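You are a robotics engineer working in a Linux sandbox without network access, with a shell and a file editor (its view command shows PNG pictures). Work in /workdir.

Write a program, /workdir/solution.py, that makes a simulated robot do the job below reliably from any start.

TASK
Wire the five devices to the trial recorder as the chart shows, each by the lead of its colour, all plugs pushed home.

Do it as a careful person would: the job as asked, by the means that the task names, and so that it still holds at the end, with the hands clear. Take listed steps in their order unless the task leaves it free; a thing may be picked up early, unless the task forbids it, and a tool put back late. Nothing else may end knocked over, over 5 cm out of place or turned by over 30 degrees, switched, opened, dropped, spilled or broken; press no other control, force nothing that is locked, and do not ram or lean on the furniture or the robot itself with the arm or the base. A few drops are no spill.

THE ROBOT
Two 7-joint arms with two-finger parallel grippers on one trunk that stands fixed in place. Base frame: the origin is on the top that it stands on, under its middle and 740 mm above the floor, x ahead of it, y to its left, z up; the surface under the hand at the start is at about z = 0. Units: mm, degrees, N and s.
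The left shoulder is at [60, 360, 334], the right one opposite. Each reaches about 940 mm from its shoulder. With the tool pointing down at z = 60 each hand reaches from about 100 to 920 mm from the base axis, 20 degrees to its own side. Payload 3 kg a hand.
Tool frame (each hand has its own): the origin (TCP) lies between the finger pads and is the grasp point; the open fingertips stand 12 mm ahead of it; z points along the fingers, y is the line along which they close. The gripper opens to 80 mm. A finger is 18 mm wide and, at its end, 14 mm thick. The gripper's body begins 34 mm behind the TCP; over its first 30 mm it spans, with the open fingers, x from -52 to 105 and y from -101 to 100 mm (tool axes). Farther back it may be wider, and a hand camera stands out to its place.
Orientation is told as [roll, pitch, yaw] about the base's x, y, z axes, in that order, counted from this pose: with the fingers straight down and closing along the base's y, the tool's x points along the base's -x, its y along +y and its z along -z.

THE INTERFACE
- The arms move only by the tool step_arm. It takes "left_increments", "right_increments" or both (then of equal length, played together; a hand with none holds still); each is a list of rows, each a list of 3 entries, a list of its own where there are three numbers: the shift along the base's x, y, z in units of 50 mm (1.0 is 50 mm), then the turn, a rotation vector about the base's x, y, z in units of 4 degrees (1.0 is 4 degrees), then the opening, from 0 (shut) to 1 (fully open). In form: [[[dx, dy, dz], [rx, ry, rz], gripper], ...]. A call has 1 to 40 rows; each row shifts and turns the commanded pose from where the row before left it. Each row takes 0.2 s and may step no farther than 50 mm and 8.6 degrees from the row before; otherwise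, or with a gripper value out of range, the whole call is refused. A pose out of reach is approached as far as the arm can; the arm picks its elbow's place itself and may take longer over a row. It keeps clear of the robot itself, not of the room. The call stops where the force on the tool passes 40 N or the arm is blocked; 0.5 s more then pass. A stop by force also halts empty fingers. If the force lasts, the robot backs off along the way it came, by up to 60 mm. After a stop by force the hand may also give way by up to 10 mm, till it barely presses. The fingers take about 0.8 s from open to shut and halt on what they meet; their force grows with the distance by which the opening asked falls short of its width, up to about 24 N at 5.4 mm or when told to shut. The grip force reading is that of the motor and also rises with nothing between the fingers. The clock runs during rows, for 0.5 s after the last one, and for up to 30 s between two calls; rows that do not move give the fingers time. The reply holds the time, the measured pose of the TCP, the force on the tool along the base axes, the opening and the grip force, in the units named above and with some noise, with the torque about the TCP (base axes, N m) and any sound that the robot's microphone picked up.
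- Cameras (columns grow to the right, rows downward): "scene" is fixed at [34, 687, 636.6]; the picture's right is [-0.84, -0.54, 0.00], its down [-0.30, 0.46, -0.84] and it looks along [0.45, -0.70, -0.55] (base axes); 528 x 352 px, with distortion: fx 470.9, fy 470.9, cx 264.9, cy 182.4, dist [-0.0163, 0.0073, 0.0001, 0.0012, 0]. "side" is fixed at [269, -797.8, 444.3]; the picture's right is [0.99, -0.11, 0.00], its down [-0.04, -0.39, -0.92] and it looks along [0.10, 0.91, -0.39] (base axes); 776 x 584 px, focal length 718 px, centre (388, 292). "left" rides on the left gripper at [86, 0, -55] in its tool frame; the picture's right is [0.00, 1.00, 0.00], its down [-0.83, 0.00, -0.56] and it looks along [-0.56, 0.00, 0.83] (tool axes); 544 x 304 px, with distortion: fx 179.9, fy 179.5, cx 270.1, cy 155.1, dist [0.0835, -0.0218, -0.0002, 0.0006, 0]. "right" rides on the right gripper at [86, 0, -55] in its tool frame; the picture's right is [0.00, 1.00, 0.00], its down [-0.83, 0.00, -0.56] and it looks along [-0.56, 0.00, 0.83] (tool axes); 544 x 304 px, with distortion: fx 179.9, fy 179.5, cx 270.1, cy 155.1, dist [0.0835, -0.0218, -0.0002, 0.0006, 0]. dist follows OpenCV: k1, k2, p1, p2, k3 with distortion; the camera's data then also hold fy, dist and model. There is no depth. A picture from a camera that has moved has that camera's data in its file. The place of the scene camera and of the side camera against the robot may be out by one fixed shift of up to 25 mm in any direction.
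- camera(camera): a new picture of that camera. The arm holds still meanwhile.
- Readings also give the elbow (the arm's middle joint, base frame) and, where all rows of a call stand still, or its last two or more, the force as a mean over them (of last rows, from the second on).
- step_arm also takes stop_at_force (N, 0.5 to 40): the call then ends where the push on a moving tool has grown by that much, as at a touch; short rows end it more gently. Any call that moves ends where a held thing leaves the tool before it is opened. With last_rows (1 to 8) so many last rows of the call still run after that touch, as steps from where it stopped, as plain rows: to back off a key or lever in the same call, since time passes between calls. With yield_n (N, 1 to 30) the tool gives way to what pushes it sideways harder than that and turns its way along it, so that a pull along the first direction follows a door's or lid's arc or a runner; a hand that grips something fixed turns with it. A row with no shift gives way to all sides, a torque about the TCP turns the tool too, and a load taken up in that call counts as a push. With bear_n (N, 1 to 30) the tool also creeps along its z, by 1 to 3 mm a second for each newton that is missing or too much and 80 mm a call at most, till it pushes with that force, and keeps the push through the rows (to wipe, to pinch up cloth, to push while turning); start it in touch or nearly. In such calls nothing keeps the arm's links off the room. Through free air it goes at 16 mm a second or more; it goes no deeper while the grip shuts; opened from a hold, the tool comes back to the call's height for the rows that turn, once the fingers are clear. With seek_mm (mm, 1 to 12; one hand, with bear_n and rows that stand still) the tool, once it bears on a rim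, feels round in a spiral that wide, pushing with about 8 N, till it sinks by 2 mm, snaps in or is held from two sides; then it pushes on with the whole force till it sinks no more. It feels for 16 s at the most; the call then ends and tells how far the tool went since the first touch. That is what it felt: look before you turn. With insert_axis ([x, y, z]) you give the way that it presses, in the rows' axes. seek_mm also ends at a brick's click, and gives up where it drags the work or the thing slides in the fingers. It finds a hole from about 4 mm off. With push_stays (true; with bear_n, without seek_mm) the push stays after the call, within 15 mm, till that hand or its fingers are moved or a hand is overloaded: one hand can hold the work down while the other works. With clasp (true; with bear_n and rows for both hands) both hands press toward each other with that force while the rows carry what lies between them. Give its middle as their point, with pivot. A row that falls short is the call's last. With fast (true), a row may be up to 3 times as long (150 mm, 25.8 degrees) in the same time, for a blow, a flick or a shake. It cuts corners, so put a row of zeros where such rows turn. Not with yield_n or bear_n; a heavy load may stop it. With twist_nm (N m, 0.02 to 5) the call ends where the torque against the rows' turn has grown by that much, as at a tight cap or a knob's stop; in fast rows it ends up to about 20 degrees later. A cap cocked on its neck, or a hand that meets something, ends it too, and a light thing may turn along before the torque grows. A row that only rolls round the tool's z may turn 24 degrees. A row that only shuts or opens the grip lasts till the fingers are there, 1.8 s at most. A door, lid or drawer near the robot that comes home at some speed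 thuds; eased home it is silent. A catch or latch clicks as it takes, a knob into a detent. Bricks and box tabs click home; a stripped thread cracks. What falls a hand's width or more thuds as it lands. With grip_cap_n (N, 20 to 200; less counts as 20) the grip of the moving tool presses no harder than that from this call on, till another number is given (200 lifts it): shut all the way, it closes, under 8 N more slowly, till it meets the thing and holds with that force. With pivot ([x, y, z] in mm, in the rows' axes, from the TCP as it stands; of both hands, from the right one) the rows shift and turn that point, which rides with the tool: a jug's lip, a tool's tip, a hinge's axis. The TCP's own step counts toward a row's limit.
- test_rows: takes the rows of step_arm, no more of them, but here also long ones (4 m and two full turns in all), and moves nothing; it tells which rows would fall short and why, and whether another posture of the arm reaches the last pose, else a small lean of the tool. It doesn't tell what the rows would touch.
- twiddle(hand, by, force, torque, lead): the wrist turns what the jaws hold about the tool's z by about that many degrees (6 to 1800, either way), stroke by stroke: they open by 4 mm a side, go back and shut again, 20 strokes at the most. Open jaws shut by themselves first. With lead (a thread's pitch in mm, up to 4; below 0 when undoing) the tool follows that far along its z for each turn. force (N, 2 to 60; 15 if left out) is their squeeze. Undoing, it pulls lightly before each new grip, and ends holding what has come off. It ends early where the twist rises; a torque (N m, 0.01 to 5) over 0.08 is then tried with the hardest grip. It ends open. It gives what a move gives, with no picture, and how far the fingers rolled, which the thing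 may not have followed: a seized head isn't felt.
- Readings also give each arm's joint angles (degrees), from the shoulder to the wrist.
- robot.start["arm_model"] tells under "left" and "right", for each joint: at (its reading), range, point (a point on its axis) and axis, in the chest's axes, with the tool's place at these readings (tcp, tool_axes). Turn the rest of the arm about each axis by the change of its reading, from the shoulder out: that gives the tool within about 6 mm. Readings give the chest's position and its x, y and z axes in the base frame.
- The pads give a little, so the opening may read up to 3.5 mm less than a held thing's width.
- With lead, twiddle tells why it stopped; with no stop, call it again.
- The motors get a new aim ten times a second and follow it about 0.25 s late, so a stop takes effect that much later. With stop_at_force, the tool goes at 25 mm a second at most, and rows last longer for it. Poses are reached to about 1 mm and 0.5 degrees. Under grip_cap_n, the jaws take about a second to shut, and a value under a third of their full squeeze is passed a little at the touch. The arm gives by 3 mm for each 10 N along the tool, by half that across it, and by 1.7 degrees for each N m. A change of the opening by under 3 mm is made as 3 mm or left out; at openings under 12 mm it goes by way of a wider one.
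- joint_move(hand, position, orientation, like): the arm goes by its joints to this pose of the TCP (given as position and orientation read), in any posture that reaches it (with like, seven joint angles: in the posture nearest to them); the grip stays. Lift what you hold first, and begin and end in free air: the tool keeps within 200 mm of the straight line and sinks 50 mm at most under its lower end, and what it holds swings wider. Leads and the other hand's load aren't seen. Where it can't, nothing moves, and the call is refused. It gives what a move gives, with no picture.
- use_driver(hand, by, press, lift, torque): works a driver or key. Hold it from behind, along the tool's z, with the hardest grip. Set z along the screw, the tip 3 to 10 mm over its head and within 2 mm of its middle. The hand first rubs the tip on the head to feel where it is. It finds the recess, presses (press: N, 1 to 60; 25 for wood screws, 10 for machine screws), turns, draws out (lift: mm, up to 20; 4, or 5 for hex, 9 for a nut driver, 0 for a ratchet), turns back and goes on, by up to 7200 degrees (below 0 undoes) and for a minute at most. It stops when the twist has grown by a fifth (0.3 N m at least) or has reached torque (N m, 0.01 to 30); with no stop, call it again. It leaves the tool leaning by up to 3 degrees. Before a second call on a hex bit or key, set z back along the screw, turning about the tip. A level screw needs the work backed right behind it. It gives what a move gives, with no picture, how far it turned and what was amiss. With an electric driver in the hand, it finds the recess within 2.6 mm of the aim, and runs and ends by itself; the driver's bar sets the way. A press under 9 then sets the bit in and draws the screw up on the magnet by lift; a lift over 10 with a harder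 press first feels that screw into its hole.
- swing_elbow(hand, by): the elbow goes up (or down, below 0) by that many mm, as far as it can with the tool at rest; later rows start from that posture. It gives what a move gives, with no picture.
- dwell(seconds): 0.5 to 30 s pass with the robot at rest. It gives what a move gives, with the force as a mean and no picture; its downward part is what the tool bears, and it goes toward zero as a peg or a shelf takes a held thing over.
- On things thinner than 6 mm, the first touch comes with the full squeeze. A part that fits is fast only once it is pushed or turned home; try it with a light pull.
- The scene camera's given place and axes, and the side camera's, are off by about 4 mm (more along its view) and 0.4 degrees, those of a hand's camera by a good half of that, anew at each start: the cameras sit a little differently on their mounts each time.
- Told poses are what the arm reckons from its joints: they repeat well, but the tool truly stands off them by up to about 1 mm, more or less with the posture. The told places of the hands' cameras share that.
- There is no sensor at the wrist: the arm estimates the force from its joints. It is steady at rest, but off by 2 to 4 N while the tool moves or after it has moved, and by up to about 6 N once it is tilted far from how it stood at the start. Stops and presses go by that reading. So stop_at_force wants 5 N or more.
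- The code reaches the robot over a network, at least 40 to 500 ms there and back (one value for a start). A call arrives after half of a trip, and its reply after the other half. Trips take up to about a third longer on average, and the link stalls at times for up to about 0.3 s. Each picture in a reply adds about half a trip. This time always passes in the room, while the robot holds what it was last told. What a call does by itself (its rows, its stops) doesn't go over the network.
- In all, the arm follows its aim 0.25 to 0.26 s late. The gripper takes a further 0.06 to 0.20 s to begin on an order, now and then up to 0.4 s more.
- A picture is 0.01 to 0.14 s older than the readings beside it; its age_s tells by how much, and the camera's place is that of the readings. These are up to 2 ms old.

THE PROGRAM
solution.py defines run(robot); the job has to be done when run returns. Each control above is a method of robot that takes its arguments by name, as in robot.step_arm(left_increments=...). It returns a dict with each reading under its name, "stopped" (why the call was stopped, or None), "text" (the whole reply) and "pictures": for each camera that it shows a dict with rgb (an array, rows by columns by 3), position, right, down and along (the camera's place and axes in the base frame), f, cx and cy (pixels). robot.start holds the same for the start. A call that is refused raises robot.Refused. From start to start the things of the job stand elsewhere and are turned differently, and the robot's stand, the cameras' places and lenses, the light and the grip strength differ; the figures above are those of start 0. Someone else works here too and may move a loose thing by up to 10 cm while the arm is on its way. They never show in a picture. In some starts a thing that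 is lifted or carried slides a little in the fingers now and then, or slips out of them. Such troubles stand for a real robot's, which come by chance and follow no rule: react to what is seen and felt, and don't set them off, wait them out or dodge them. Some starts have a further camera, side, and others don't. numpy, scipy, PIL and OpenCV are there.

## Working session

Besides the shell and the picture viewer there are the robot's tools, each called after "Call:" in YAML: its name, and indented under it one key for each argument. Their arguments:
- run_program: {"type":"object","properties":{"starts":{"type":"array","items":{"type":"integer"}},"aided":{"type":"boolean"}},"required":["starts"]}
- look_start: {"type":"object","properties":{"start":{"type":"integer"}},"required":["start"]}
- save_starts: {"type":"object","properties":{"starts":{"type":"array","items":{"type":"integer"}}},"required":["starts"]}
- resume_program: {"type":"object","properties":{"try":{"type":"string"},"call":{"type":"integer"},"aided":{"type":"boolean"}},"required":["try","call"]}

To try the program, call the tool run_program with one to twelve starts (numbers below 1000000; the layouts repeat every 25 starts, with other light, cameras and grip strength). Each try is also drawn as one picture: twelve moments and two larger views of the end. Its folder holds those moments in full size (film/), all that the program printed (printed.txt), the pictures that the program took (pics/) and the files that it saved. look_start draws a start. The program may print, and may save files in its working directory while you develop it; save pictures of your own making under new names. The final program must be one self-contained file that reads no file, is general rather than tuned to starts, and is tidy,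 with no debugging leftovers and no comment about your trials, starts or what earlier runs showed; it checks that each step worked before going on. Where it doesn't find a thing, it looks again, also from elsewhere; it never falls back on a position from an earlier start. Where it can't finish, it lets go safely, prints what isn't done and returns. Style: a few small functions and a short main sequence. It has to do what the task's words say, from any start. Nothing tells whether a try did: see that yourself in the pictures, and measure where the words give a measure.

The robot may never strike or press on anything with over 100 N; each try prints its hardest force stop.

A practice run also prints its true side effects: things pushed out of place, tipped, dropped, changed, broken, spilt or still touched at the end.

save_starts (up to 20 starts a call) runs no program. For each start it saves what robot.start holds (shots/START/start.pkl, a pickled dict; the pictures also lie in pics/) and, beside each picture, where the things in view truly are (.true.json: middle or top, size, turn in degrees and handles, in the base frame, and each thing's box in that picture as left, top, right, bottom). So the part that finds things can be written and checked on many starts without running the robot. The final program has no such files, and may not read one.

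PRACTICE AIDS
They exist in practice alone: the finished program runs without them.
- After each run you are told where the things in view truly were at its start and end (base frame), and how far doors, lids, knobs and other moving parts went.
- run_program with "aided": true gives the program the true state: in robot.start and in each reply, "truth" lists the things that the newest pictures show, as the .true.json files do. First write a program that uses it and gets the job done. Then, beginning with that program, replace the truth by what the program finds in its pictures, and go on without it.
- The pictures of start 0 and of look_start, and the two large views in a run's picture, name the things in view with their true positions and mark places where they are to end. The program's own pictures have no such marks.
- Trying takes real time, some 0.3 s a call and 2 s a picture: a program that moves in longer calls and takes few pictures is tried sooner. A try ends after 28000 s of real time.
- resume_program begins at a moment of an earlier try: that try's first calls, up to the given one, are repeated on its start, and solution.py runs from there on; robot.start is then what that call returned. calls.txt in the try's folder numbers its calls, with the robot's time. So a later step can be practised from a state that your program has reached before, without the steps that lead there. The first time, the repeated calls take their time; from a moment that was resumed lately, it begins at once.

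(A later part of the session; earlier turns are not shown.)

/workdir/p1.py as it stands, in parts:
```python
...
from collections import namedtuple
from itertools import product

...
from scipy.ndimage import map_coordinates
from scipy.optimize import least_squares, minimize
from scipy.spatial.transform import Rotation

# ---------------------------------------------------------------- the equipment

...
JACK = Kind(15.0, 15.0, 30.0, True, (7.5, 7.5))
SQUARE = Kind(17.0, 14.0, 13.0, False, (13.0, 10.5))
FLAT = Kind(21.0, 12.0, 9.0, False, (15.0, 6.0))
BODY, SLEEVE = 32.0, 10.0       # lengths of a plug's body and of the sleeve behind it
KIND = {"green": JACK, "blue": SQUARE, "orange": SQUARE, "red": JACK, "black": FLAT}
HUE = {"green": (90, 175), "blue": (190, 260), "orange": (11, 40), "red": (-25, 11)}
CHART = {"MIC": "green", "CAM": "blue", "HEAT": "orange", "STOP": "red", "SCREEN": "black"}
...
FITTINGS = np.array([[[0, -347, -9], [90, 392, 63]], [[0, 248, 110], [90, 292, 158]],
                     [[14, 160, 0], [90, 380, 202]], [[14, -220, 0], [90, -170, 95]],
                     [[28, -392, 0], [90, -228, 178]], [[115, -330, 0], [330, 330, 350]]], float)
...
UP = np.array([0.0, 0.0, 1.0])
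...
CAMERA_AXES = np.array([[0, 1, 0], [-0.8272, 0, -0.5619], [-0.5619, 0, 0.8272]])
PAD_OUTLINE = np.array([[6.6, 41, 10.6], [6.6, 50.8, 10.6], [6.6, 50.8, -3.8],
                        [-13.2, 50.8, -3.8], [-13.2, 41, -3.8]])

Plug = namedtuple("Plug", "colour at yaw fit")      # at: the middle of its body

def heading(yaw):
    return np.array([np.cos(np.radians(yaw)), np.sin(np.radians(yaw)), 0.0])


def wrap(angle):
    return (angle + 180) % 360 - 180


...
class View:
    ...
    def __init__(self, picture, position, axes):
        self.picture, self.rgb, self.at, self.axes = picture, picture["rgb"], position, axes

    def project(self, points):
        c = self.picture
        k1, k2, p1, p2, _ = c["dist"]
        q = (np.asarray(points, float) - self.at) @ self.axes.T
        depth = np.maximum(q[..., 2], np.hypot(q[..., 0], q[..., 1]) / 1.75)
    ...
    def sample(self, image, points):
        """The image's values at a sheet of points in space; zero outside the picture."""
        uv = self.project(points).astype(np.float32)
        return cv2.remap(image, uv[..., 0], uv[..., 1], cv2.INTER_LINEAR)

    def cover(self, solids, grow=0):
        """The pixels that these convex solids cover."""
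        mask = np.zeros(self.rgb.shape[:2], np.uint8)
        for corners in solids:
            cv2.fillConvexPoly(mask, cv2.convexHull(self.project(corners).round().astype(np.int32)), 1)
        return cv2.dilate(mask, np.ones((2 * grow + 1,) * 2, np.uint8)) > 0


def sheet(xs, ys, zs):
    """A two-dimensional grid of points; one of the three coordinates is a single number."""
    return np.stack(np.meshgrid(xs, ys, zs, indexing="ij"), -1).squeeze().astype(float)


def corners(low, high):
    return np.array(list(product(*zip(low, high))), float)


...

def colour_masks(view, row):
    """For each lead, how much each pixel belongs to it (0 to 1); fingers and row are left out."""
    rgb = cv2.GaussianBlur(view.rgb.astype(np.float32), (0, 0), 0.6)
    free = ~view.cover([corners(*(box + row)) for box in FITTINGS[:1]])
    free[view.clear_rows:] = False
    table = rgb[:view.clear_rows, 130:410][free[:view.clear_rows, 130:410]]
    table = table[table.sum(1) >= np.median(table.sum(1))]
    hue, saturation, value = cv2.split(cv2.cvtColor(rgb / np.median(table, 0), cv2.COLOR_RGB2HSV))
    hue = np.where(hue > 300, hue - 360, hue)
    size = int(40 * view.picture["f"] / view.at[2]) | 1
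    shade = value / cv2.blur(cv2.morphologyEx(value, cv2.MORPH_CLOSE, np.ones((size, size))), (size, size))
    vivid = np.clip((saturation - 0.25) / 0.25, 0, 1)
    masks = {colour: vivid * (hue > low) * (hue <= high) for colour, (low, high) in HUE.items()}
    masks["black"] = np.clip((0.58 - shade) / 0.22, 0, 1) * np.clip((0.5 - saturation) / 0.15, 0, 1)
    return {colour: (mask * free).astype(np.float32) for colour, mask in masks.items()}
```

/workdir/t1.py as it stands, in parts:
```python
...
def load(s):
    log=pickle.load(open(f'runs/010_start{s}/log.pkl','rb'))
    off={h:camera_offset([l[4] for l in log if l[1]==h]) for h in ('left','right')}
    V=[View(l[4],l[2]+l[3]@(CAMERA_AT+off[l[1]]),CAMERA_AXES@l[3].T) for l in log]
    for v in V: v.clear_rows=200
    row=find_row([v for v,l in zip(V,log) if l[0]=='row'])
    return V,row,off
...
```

View /workdir/v/a.png

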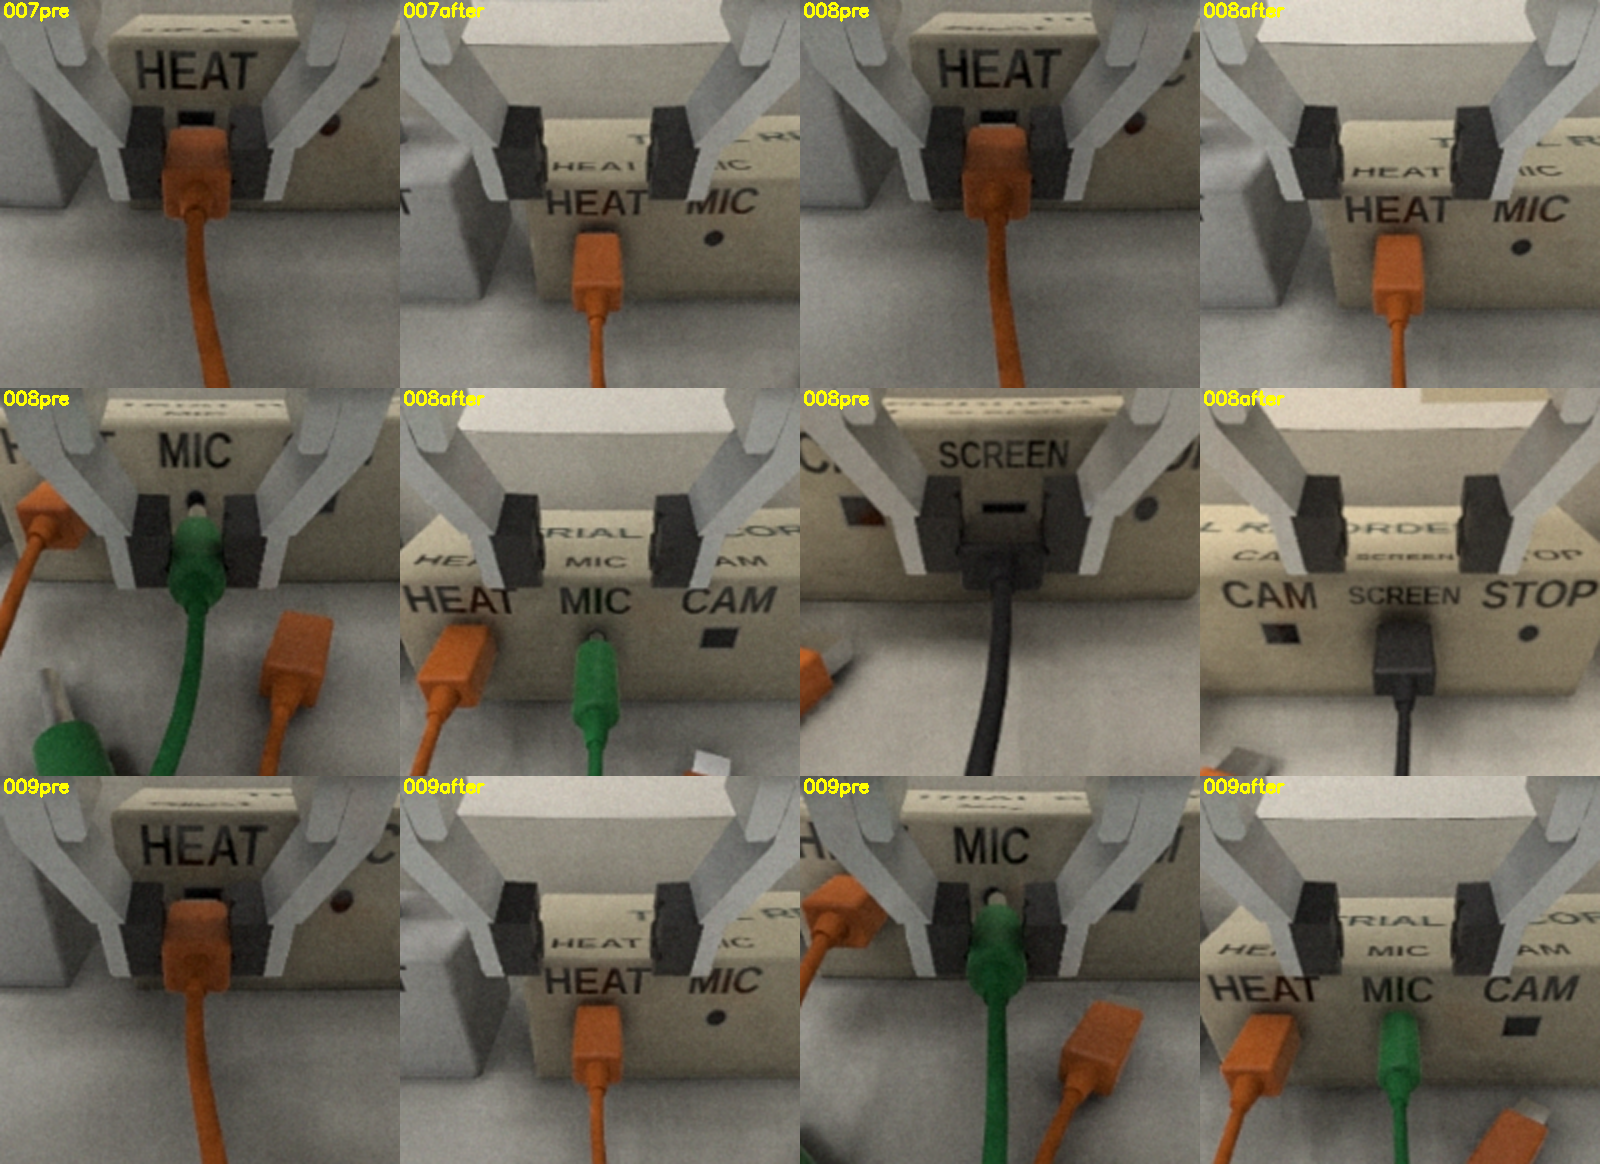

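```bash
cd /workdir; python - <<'E'
s=open('p1.py').read()
i=s.index('def colour_masks')
s=s[:i]+'''def colour_masks(view):
    """For each lead, how much each pixel has its colour (0 to 1)."""
    rgb = cv2.GaussianBlur(view.rgb.astype(np.float32), (0, 0), 0.6)
    table = rgb[:FINGER_ROW, 130:410].reshape(-1, 3)
    table = table[table.sum(1) >= np.median(table.sum(1))]
    hue, saturation, value = cv2.split(cv2.cvtColor(rgb / np.median(table, 0), cv2.COLOR_RGB2HSV))
    hue = np.where(hue > 300, hue - 360, hue)
    size = int(40 * view.picture["f"] / view.at[2]) | 1
    shade = value / cv2.blur(cv2.morphologyEx(value, cv2.MORPH_CLOSE, np.ones((size, size))), (size, size))
    vivid = np.clip((saturation - 0.2) / 0.3, 0, 1)
    masks = {colour: vivid * (hue > low) * (hue <= high) for colour, (low, high) in HUE.items()}
    masks["black"] = np.clip((0.58 - shade) / 0.22, 0, 1) * np.clip((0.5 - saturation) / 0.15, 0, 1)
    return {colour: mask.astype(np.float32) for colour, mask in masks.items()}


def plug_solids(colour, at, yaw):
    """The corners of a plug's body, of its sleeve and of the first piece of its cord."""
    def rod(start, end, radius):
        return np.array([[x, *(radius * heading(a)[:2])] for x in (start, end) for a in range(0, 360, 30)])

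    kind = KIND[colour]
    half = np.array([BODY, kind.width, kind.height]) / 2
    body = rod(-half[0], half[0], half[1]) if kind.round else corners(-half, half)
    turn = Rotation.from_euler("z", yaw, degrees=True)
    return [at + turn.apply(solid) for solid in (body, rod(-26, -16, 3.5), rod(-34, -26, 2))]


def misfit(view, visible, colour, near):
    """A function of a plug's place and yaw: how its outline differs from the picture about here."""
    window = view.cover([near + corners([-36, -36, -7], [36, 36, 7])]) & visible
    window &= sum(mask for other, mask in view.masks.items() if other not in (colour, "black")) < 0.3
    pixels, seen = np.argwhere(window)[:, ::-1], view.masks[colour][window]

    def difference(at, yaw):
        outside = []
        for solid in plug_solids(colour, at, yaw):
            edges = ConvexHull(view.project(solid)).equations
            outside.append((pixels @ edges[:, :2].T + edges[:, 2]).max(1))
        drawn = expit(-np.min(outside, 0) / 0.6)
        return drawn - seen, 2 * (drawn * np.minimum(drawn, seen)).sum() / ((drawn ** 2).sum() + 1) - 1

    return difference


def fit_plug(view, visible, colour, near):
    """The lying plug whose outline best explains the coloured patch near this place."""
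    difference, height = misfit(view, visible, colour, near), KIND[colour].height / 2

    def residual(q):
        return np.r_[difference([q[0], q[1], height], q[2])[0], 0.05 * (q[:2] - near[:2])]

    yaw = min(range(-180, 180, 15), key=lambda a: (residual(np.r_[near[:2], a]) ** 2).sum())
    best = min((least_squares(residual, np.r_[near[:2], yaw + turn], x_scale=[1, 1, 4], ftol=1e-4)
                for turn in (0, 90, 180, 270)), key=lambda result: result.cost).x
    at = np.r_[best[:2], height]
    return Plug(colour, at, wrap(best[2]), difference(at, best[2])[1])


def find_plugs(view, visible, colour):
    """The loose plugs of this colour: patches on the table that are too thick to be cord."""
    patches = view.sample(view.masks[colour] * visible, TABLE + [0, 0, 7])
    thick = cv2.blur(patches, (7, 7))
    plugs = []
    for _ in range(4):
        cell = np.unravel_index(cv2.GaussianBlur(thick, (0, 0), 3).argmax(), thick.shape)
        if thick[cell] < 0.5:
            break
        plugs.append(fit_plug(view, visible, colour, TABLE[cell] + [0, 0, 7]))
        thick[np.linalg.norm(TABLE - TABLE[cell], axis=2) < 10] = 0
        thick[view.sample(view.cover(plug_solids(*plugs[-1][:3]), 2).astype(np.uint8), TABLE + [0, 0, 7]) > 0] = 0
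    return plugs
'''
s=s.replace('from scipy.optimize import least_squares, minimize\n','from scipy.optimize import least_squares\nfrom scipy.spatial import ConvexHull\n').replace('import Rotation\n','import Rotation\nfrom scipy.special import expit\n')
s=s.replace("PAD_OUTLINE = ","FINGER_ROW = 196        # the fingers show in the picture from this row on\nPAD_OUTLINE = ",1)
s=s.replace('''def corners(low''','''TABLE = sheet(np.arange(150, 600, 2.0), np.arange(-560, 560, 2.0), 0)


def corners(low''')
s=s.replace('''self.at, self.axes = picture, picture["rgb"], position, axes
''','''self.at, self.axes = picture, picture["rgb"], position, axes

    @cached_property
    def masks(self):
        return colour_masks(self)
''').replace('from itertools','from functools import cached_property\nfrom itertools')
open('p1.py','w').write(s)
E
cat > t2.py <<'E'
from p1 import *
import pickle,json,time,glob
D=pickle.load(open('views.pkl','rb'))
def truth(s):
    out={}
    for f in glob.glob(f'shots/{s}/pics/*.true.json'):
        for t in json.load(open(f))['things']:
            if t['name'].endswith('plug'):
                c=t['name'].split()[0]; yaw=t['yaw']+90
                out[(c,*t['centre'])]=(c,np.array(t['centre'])+heading(yaw)*({JACK:-10,SQUARE:-1.5,FLAT:.5}[KIND[c]]),yaw)
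    return list(out.values())
if __name__=='__main__':
  for s,(V,row) in D.items():
    T=truth(s)
    for i in (0,1,5,9):
        v=V[i]; t0=time.time()
        vis=~v.cover([corners(*(FITTINGS[0]+row))]); vis[FINGER_ROW:]=False
        o=[]
        for c in KIND:
            for p in find_plugs(v,vis,c):
                t=min((t for t in T if t[0]==c),key=lambda t:np.linalg.norm(t[1]-p.at)); e=p.at-t[1]
                if abs(p.at[1]-v.at[1])<(260 if i<2 else 130): o.append('%s%+.0f%+.0f/%+.0f(%.2f)'%(c[:3],e[0],e[1],wrap(p.yaw-t[2]),p.fit))
        print(s,i,'%.1fs'%(time.time()-t0),' '.join(o))
E
python t2.py
```

```text
0 0 3.8s gre-2-2/+1(0.73) gre-1-1/-0(0.68) blu-0-0/+0(0.85) blu-1-2/-1(0.85) ora-2-2/-1(0.89) ora-3-1/-1(0.91)
0 1 3.6s red+0-0/-1(0.81) red-1-1/-0(0.80) bla-2-0/+0(0.55) bla-2+0/+1(0.49)
0 5 5.8s gre-0-1/+1(0.93) gre-0-0/+1(0.92)
0 9 3.8s red+0-0/-2(0.97) red-0-1/-1(0.96)
8 0 4.2s gre-0-1/+0(0.68) gre-0+0/-1(0.65) blu+0-0/+1(0.85) blu+0-1/+1(0.87) ora-1-2/-1(0.91) ora+0-1/-1(0.90)
8 1 5.1s ora+2-1/+2(0.91) ora+2-1/+2(0.90) red-2-2/-0(0.88) red-1-1/-0(0.89) bla-0-2/-1(0.83) bla-1-1/+0(0.79)
8 5 9.6s gre+0-1/-0(0.92) gre+0+1/+0(0.92)
8 9 9.7s red-1-1/-1(0.91) bla-0-1/-1(0.94) bla-1-1/+0(0.94)
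13 0 3.6s gre-2-3/-1(0.67) gre-1-3/-1(0.67) blu-2-3/-0(0.78) blu-2-2/+0(0.85)
13 1 4.0s gre+0+0/+1(0.62) gre+0+0/+1(0.62) ora-0-1/-1(0.93) ora-1-2/-1(0.92) ora-81-58/+9(-0.19) red-1-1/-1(0.84) red-0-1/-1(0.83) bla-2-0/-1(0.90) bla-0-2/-2(0.74)
13 5 4.4s blu-1-0/+1(0.92) blu-0-1/-0(0.94)
13 9 7.1s ora-56-51/-4(0.43) bla-1-0/-2(0.97) bla+0-1/-1(0.91)
15 0 5.1s gre-2+1/-177(0.57) gre-2+1/+1(0.49) blu-2-0/-0(0.84) blu-2+0/-0(0.79)
15 1 3.3s ora-2-1/+0(0.89) ora-4-1/-0(0.89) red-3-0/-1(0.82) red-2-1/+0(0.76) bla-4-1/+0(0.61) bla-3+0/-1(0.50)
15 5 6.1s blu-2+2/+0(0.91) blu-1+1/+1(0.86)
15 9 16.7s bla-1+0/-0(0.82) bla-1-0/-0(0.88)
16 0 3.6s gre-1-0/-0(0.66) gre-1-1/+0(0.65) blu-2-1/-0(0.81) blu-2-1/-0(0.84) ora-1-1/-1(0.88) ora-2-1/-1(0.90)
16 1 4.5s ora+1+0/+2(0.89) ora+1-0/+2(0.89) red+0-1/-1(0.88) red-0-1/-0(0.86) bla-1-0/+1(0.60) bla+4-2/+3(0.64)
16 5 0.1s 
16 9 6.8s 
19 0 3.7s gre-1-1/+1(0.64) gre-1-1/+1(0.66) blu-1-0/+2(0.77) blu-1-1/+2(0.79) ora-2-1/-1(0.91) ora-2-1/-0(0.91) bla-3-1/-2(0.73) bla-4-1/-1(0.71)
19 1 3.6s red-1-2/+1(0.87) red-1-2/+0(0.85) bla-1-1/+1(0.80) bla-1-1/-0(0.79)
19 5 4.6s gre-1-0/+2(0.93)
19 9 3.4s 
20 0 5.1s gre-1-1/+0(0.65) gre-0-1/-0(0.65) blu-1-1/+1(0.78) blu-1-0/+0(0.79) ora-1-1/-2(0.91) ora-1-1/-1(0.90) ora-67+13/+4(-0.31) bla+1-2/+1(0.80)
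20 1 3.9s ora-0+1/+2(0.85) ora+0+1/+2(0.90) red-1+0/-0(0.84) red-0-0/-1(0.81) bla-1-0/-0(0.66) bla+0-0/+2(0.66)
20 5 17.4s ora-1-1/-1(0.94) ora-58+17/+14(-0.38)
20 9 10.3s red-1-1/-2(0.97) red+0-0/-1(0.97)
23 0 5.0s gre-1-1/-0(0.52) gre-0-0/+1(0.52) blu+0+0/+2(0.76) blu-2+0/+1(0.73) ora-1-1/-1(0.89)
23 1 4.4s ora+0-2/+2(0.89) ora-0-2/+1(0.91) red-0-2/-0(0.86) red-0-2/-0(0.88) bla-0-2/+1(0.78) bla-1-3/+0(0.79)
23 5 0.0s 
23 9 6.2s red+1-1/-1(0.97) bla+1-1/+0(0.93) bla+0-0/+2(0.82)
```

```bash
cd /workdir; python - <<'E'
s=open('p1.py').read()
s=s.replace('''HUE = {"green": (90, 175), "blue": (190, 260), "orange": (11, 40), "red": (-25, 11)}''',
'''# A colour's range of hue, and the saturation of a pixel that it half covers.
HUE = {"green": (90, 175, 0.27), "blue": (190, 260, 0.34), "orange": (11, 40, 0.38), "red": (-25, 11, 0.35)}''')
s=s.replace('''    vivid = np.clip((saturation - 0.2) / 0.3, 0, 1)
    masks = {colour: vivid * (hue > low) * (hue <= high) for colour, (low, high) in HUE.items()}
    masks["black"] = np.clip((0.58 - shade) / 0.22, 0, 1)''','''    masks = {colour: np.clip(saturation / half - 0.5, 0, 1) * (hue > low) * (hue <= high)
             for colour, (low, high, half) in HUE.items()}
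    masks["black"] = np.clip((0.64 - shade) / 0.26, 0, 1)''')
i=s.index('def plug_solids')
s=s[:i]+'''def rod(start, end, radius):
    return np.array([[x, *(radius * heading(a)[:2])] for x in (start, end) for a in range(0, 360, 30)])


def shape(kind):
    """The corners of a plug's body, of its sleeve, of the first piece of its cord and of its tip."""
    half = np.array([BODY, kind.width, kind.height]) / 2
    body = rod(-half[0], half[0], half[1]) if kind.round else corners(-half, half)
    return body, rod(-26, -16, 3.5), rod(-38, -26, 2), rod(16, 16 + kind.tip, kind.hole[0] / 2 - 1)


SHAPE = {colour: shape(kind) for colour, kind in KIND.items()}


def solids(colour, at, yaw):
    axes = np.array([heading(yaw), heading(yaw + 90), UP])
    return [at + solid @ axes for solid in SHAPE[colour]]


def comparison(view, visible, colour, near):
    """A function that draws a plug about here and gives it with the picture's own pixels."""
    window = view.cover([near + corners([-38, -38, -7], [38, 38, 7])]) & visible
    window &= sum(mask for other, mask in view.masks.items() if other not in (colour, "black")) < 0.5
    if window.sum() > 5000:
        window[::2] = window[:, ::2] = False
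    pixels, seen = np.argwhere(window)[:, ::-1], view.masks[colour][window]

    def draw(at, yaw):
        hulls = [ConvexHull(view.project(solid)).equations for solid in solids(colour, at, yaw)[:3]]
        outside = np.min([(edges[:, :2] @ pixels.T + edges[:, 2:]).max(0) for edges in hulls], 0)
        return expit(-outside / 0.6), seen

    return draw


def agreement(drawn, seen):
    return (drawn * np.minimum(drawn, seen)).sum() / ((drawn ** 2).sum() + 5)


def fit_plug(view, visible, colour, near):
    """The lying plug whose outline best explains the coloured patch near this place."""
    draw, height = comparison(view, visible, colour, near), KIND[colour].height / 2

    def residual(q):
        return np.r_[np.subtract(*draw([q[0], q[1], height], q[2])), 0.05 * (q[:2] - near[:2])]

    yaw = min(range(-180, 180, 20), key=lambda a: (residual(np.r_[near[:2], a]) ** 2).sum())
    x, y, yaw = min((least_squares(residual, np.r_[near[:2], yaw + turn], x_scale=[1, 1, 4], ftol=1e-3, max_nfev=12)
                     for turn in (0, 90, 180, 270)), key=lambda result: result.cost).x
    at = np.array([x, y, height])
    return Plug(colour, at, wrap(yaw), agreement(*draw(at, yaw)), view)


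def find_plugs(view, visible, colour):
    """The loose plugs of this colour: patches on the table that are too thick to be cord."""
    level = TABLE + 7 * UP
    thick = cv2.blur(view.sample(view.masks[colour] * visible, level), (7, 7))
    thick[abs(level[..., 1] - view.at[1]) > 1.15 * view.at[2]] = 0
    plugs = []
    while thick.max() > 0.55 and len(plugs) < 4:
        near = level[np.unravel_index((thick + cv2.GaussianBlur(thick, (0, 0), 3)).argmax(), thick.shape)]
        plugs.append(fit_plug(view, visible, colour, near))
        explained = view.sample(view.cover(solids(*plugs[-1][:3]), 2).astype(np.uint8), level) > 0
        thick[explained | (np.linalg.norm(level - near, axis=2) < 12)] = 0
    return [plug for plug in plugs if plug.fit > 0.65]
'''
s=s.replace('"colour at yaw fit")      #','"colour at yaw fit view")      #')
open('p1.py','w').write(s)
E
python t2.py
```

```text
0 0 0.5s gre-1-2/+1(0.91) gre-1-1/+0(0.87) blu-0-0/+0(0.91) blu-1-2/-1(0.90) ora-2-2/-2(0.91) ora-2-1/-1(0.92)
0 1 0.6s red+0-0/-1(0.88) red-1-1/-0(0.86) bla-2+0/+1(0.79) bla-2-1/+0(0.80)
0 5 0.2s gre+0-1/+0(0.97) gre-0-0/+1(0.96)
0 9 0.2s red+0-0/-2(0.97) red-1-0/-1(0.95)
8 0 0.5s gre-1-1/-0(0.88) gre-0+0/-1(0.87) blu+0-0/+1(0.91) blu+1-0/+1(0.91) ora-1-2/-2(0.93) ora+0-1/-1(0.91)
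8 1 0.5s ora+2-1/+3(0.93) ora+2-1/+2(0.92) red-2-2/-1(0.91) red-1-1/-1(0.92) bla-0-2/-1(0.92) bla-1-1/-0(0.90)
8 5 0.3s gre+0-1/-0(0.96) gre+1+1/+0(0.96)
8 9 0.3s red-2-1/-1(0.94) bla+0-1/-0(0.97) bla-1-1/+0(0.97)
13 0 0.6s gre-2-3/-2(0.89) gre-1-3/-1(0.89) blu-2-3/-0(0.87) blu-2-2/+0(0.91)
13 1 0.6s gre+0+0/+1(0.87) gre+0+0/+1(0.87) ora-0-1/-1(0.92) ora-0-2/-1(0.92) red-1-1/-1(0.89) red-0-1/-1(0.88) bla-2-0/-0(0.94) bla-1-2/-2(0.87)
13 5 0.2s blu-1-0/+1(0.95) blu-0-0/-0(0.95)
13 9 0.4s bla-0-0/-2(0.97) bla-0-1/-1(0.95) bla-13+2/+162(0.90)
15 0 0.5s gre-2+1/-178(0.86) gre-2+1/+1(0.83) blu-2-0/+0(0.90) blu-2+0/-0(0.88)
15 1 0.6s ora-2-1/+0(0.89) ora-4-1/-0(0.89) red-3-0/-1(0.88) red-2-1/+0(0.85) bla-4-1/-1(0.83) bla-3+0/-1(0.79)
15 5 0.1s blu-2+2/+1(0.95) blu-1+1/+1(0.92)
15 9 0.3s bla-1+1/+0(0.91) bla-1-0/+0(0.93)
16 0 0.5s gre-1-0/-0(0.88) gre-1-1/-1(0.88) blu-2-1/-0(0.88) blu-2-1/-0(0.90) ora-1-1/-1(0.91) ora-2-1/-1(0.92)
16 1 0.6s ora+1+0/+2(0.92) ora+1-0/+2(0.92) red+0-1/-1(0.91) red-0-1/-1(0.90) bla-1-0/+1(0.84) bla+2-1/+2(0.86)
16 5 0.0s 
16 9 0.1s 
19 0 0.6s gre-1-1/+1(0.89) gre-1-1/+1(0.88) blu-1-0/+2(0.88) blu-1-1/+2(0.88) ora-2-1/-1(0.91) ora-2-1/-0(0.91) bla-3-1/-2(0.88) bla-4-1/-1(0.87)
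19 1 0.4s red-1-2/+1(0.90) red-1-2/-0(0.89) bla-1-2/+1(0.91) bla-0-1/+0(0.90)
19 5 0.2s gre-2-0/+3(0.95)
19 9 0.0s 
20 0 0.5s gre-1-1/+0(0.87) gre-0-1/-0(0.88) blu-1-1/+1(0.88) blu-1-0/+1(0.88) ora-1-1/-2(0.93) ora-1-1/-1(0.91) bla+1-2/+1(0.90)
20 1 0.5s ora-0+1/+2(0.90) ora+0+1/+2(0.92) red-1-0/-0(0.89) red-0-0/-0(0.87) bla-0-0/+2(0.86) bla-1-0/-0(0.85)
20 5 0.3s ora-0-1/-1(0.95)
20 9 0.3s red-1-1/-2(0.97) red+0-0/-1(0.97)
23 0 0.5s gre-1-1/-0(0.84) gre-0-0/-0(0.84) blu+0+0/+2(0.87) blu-1+0/+1(0.85) ora-1-1/-1(0.91)
23 1 0.6s ora+0-2/+2(0.92) ora-0-2/+1(0.92) red-0-2/-0(0.90) red+0-2/-0(0.91) bla-0-2/+1(0.89) bla-1-3/-0(0.89)
23 5 0.0s 
23 9 0.3s red+0-1/-2(0.97) bla-3-1/+0(0.84) bla-7-1/+139(0.76)
```

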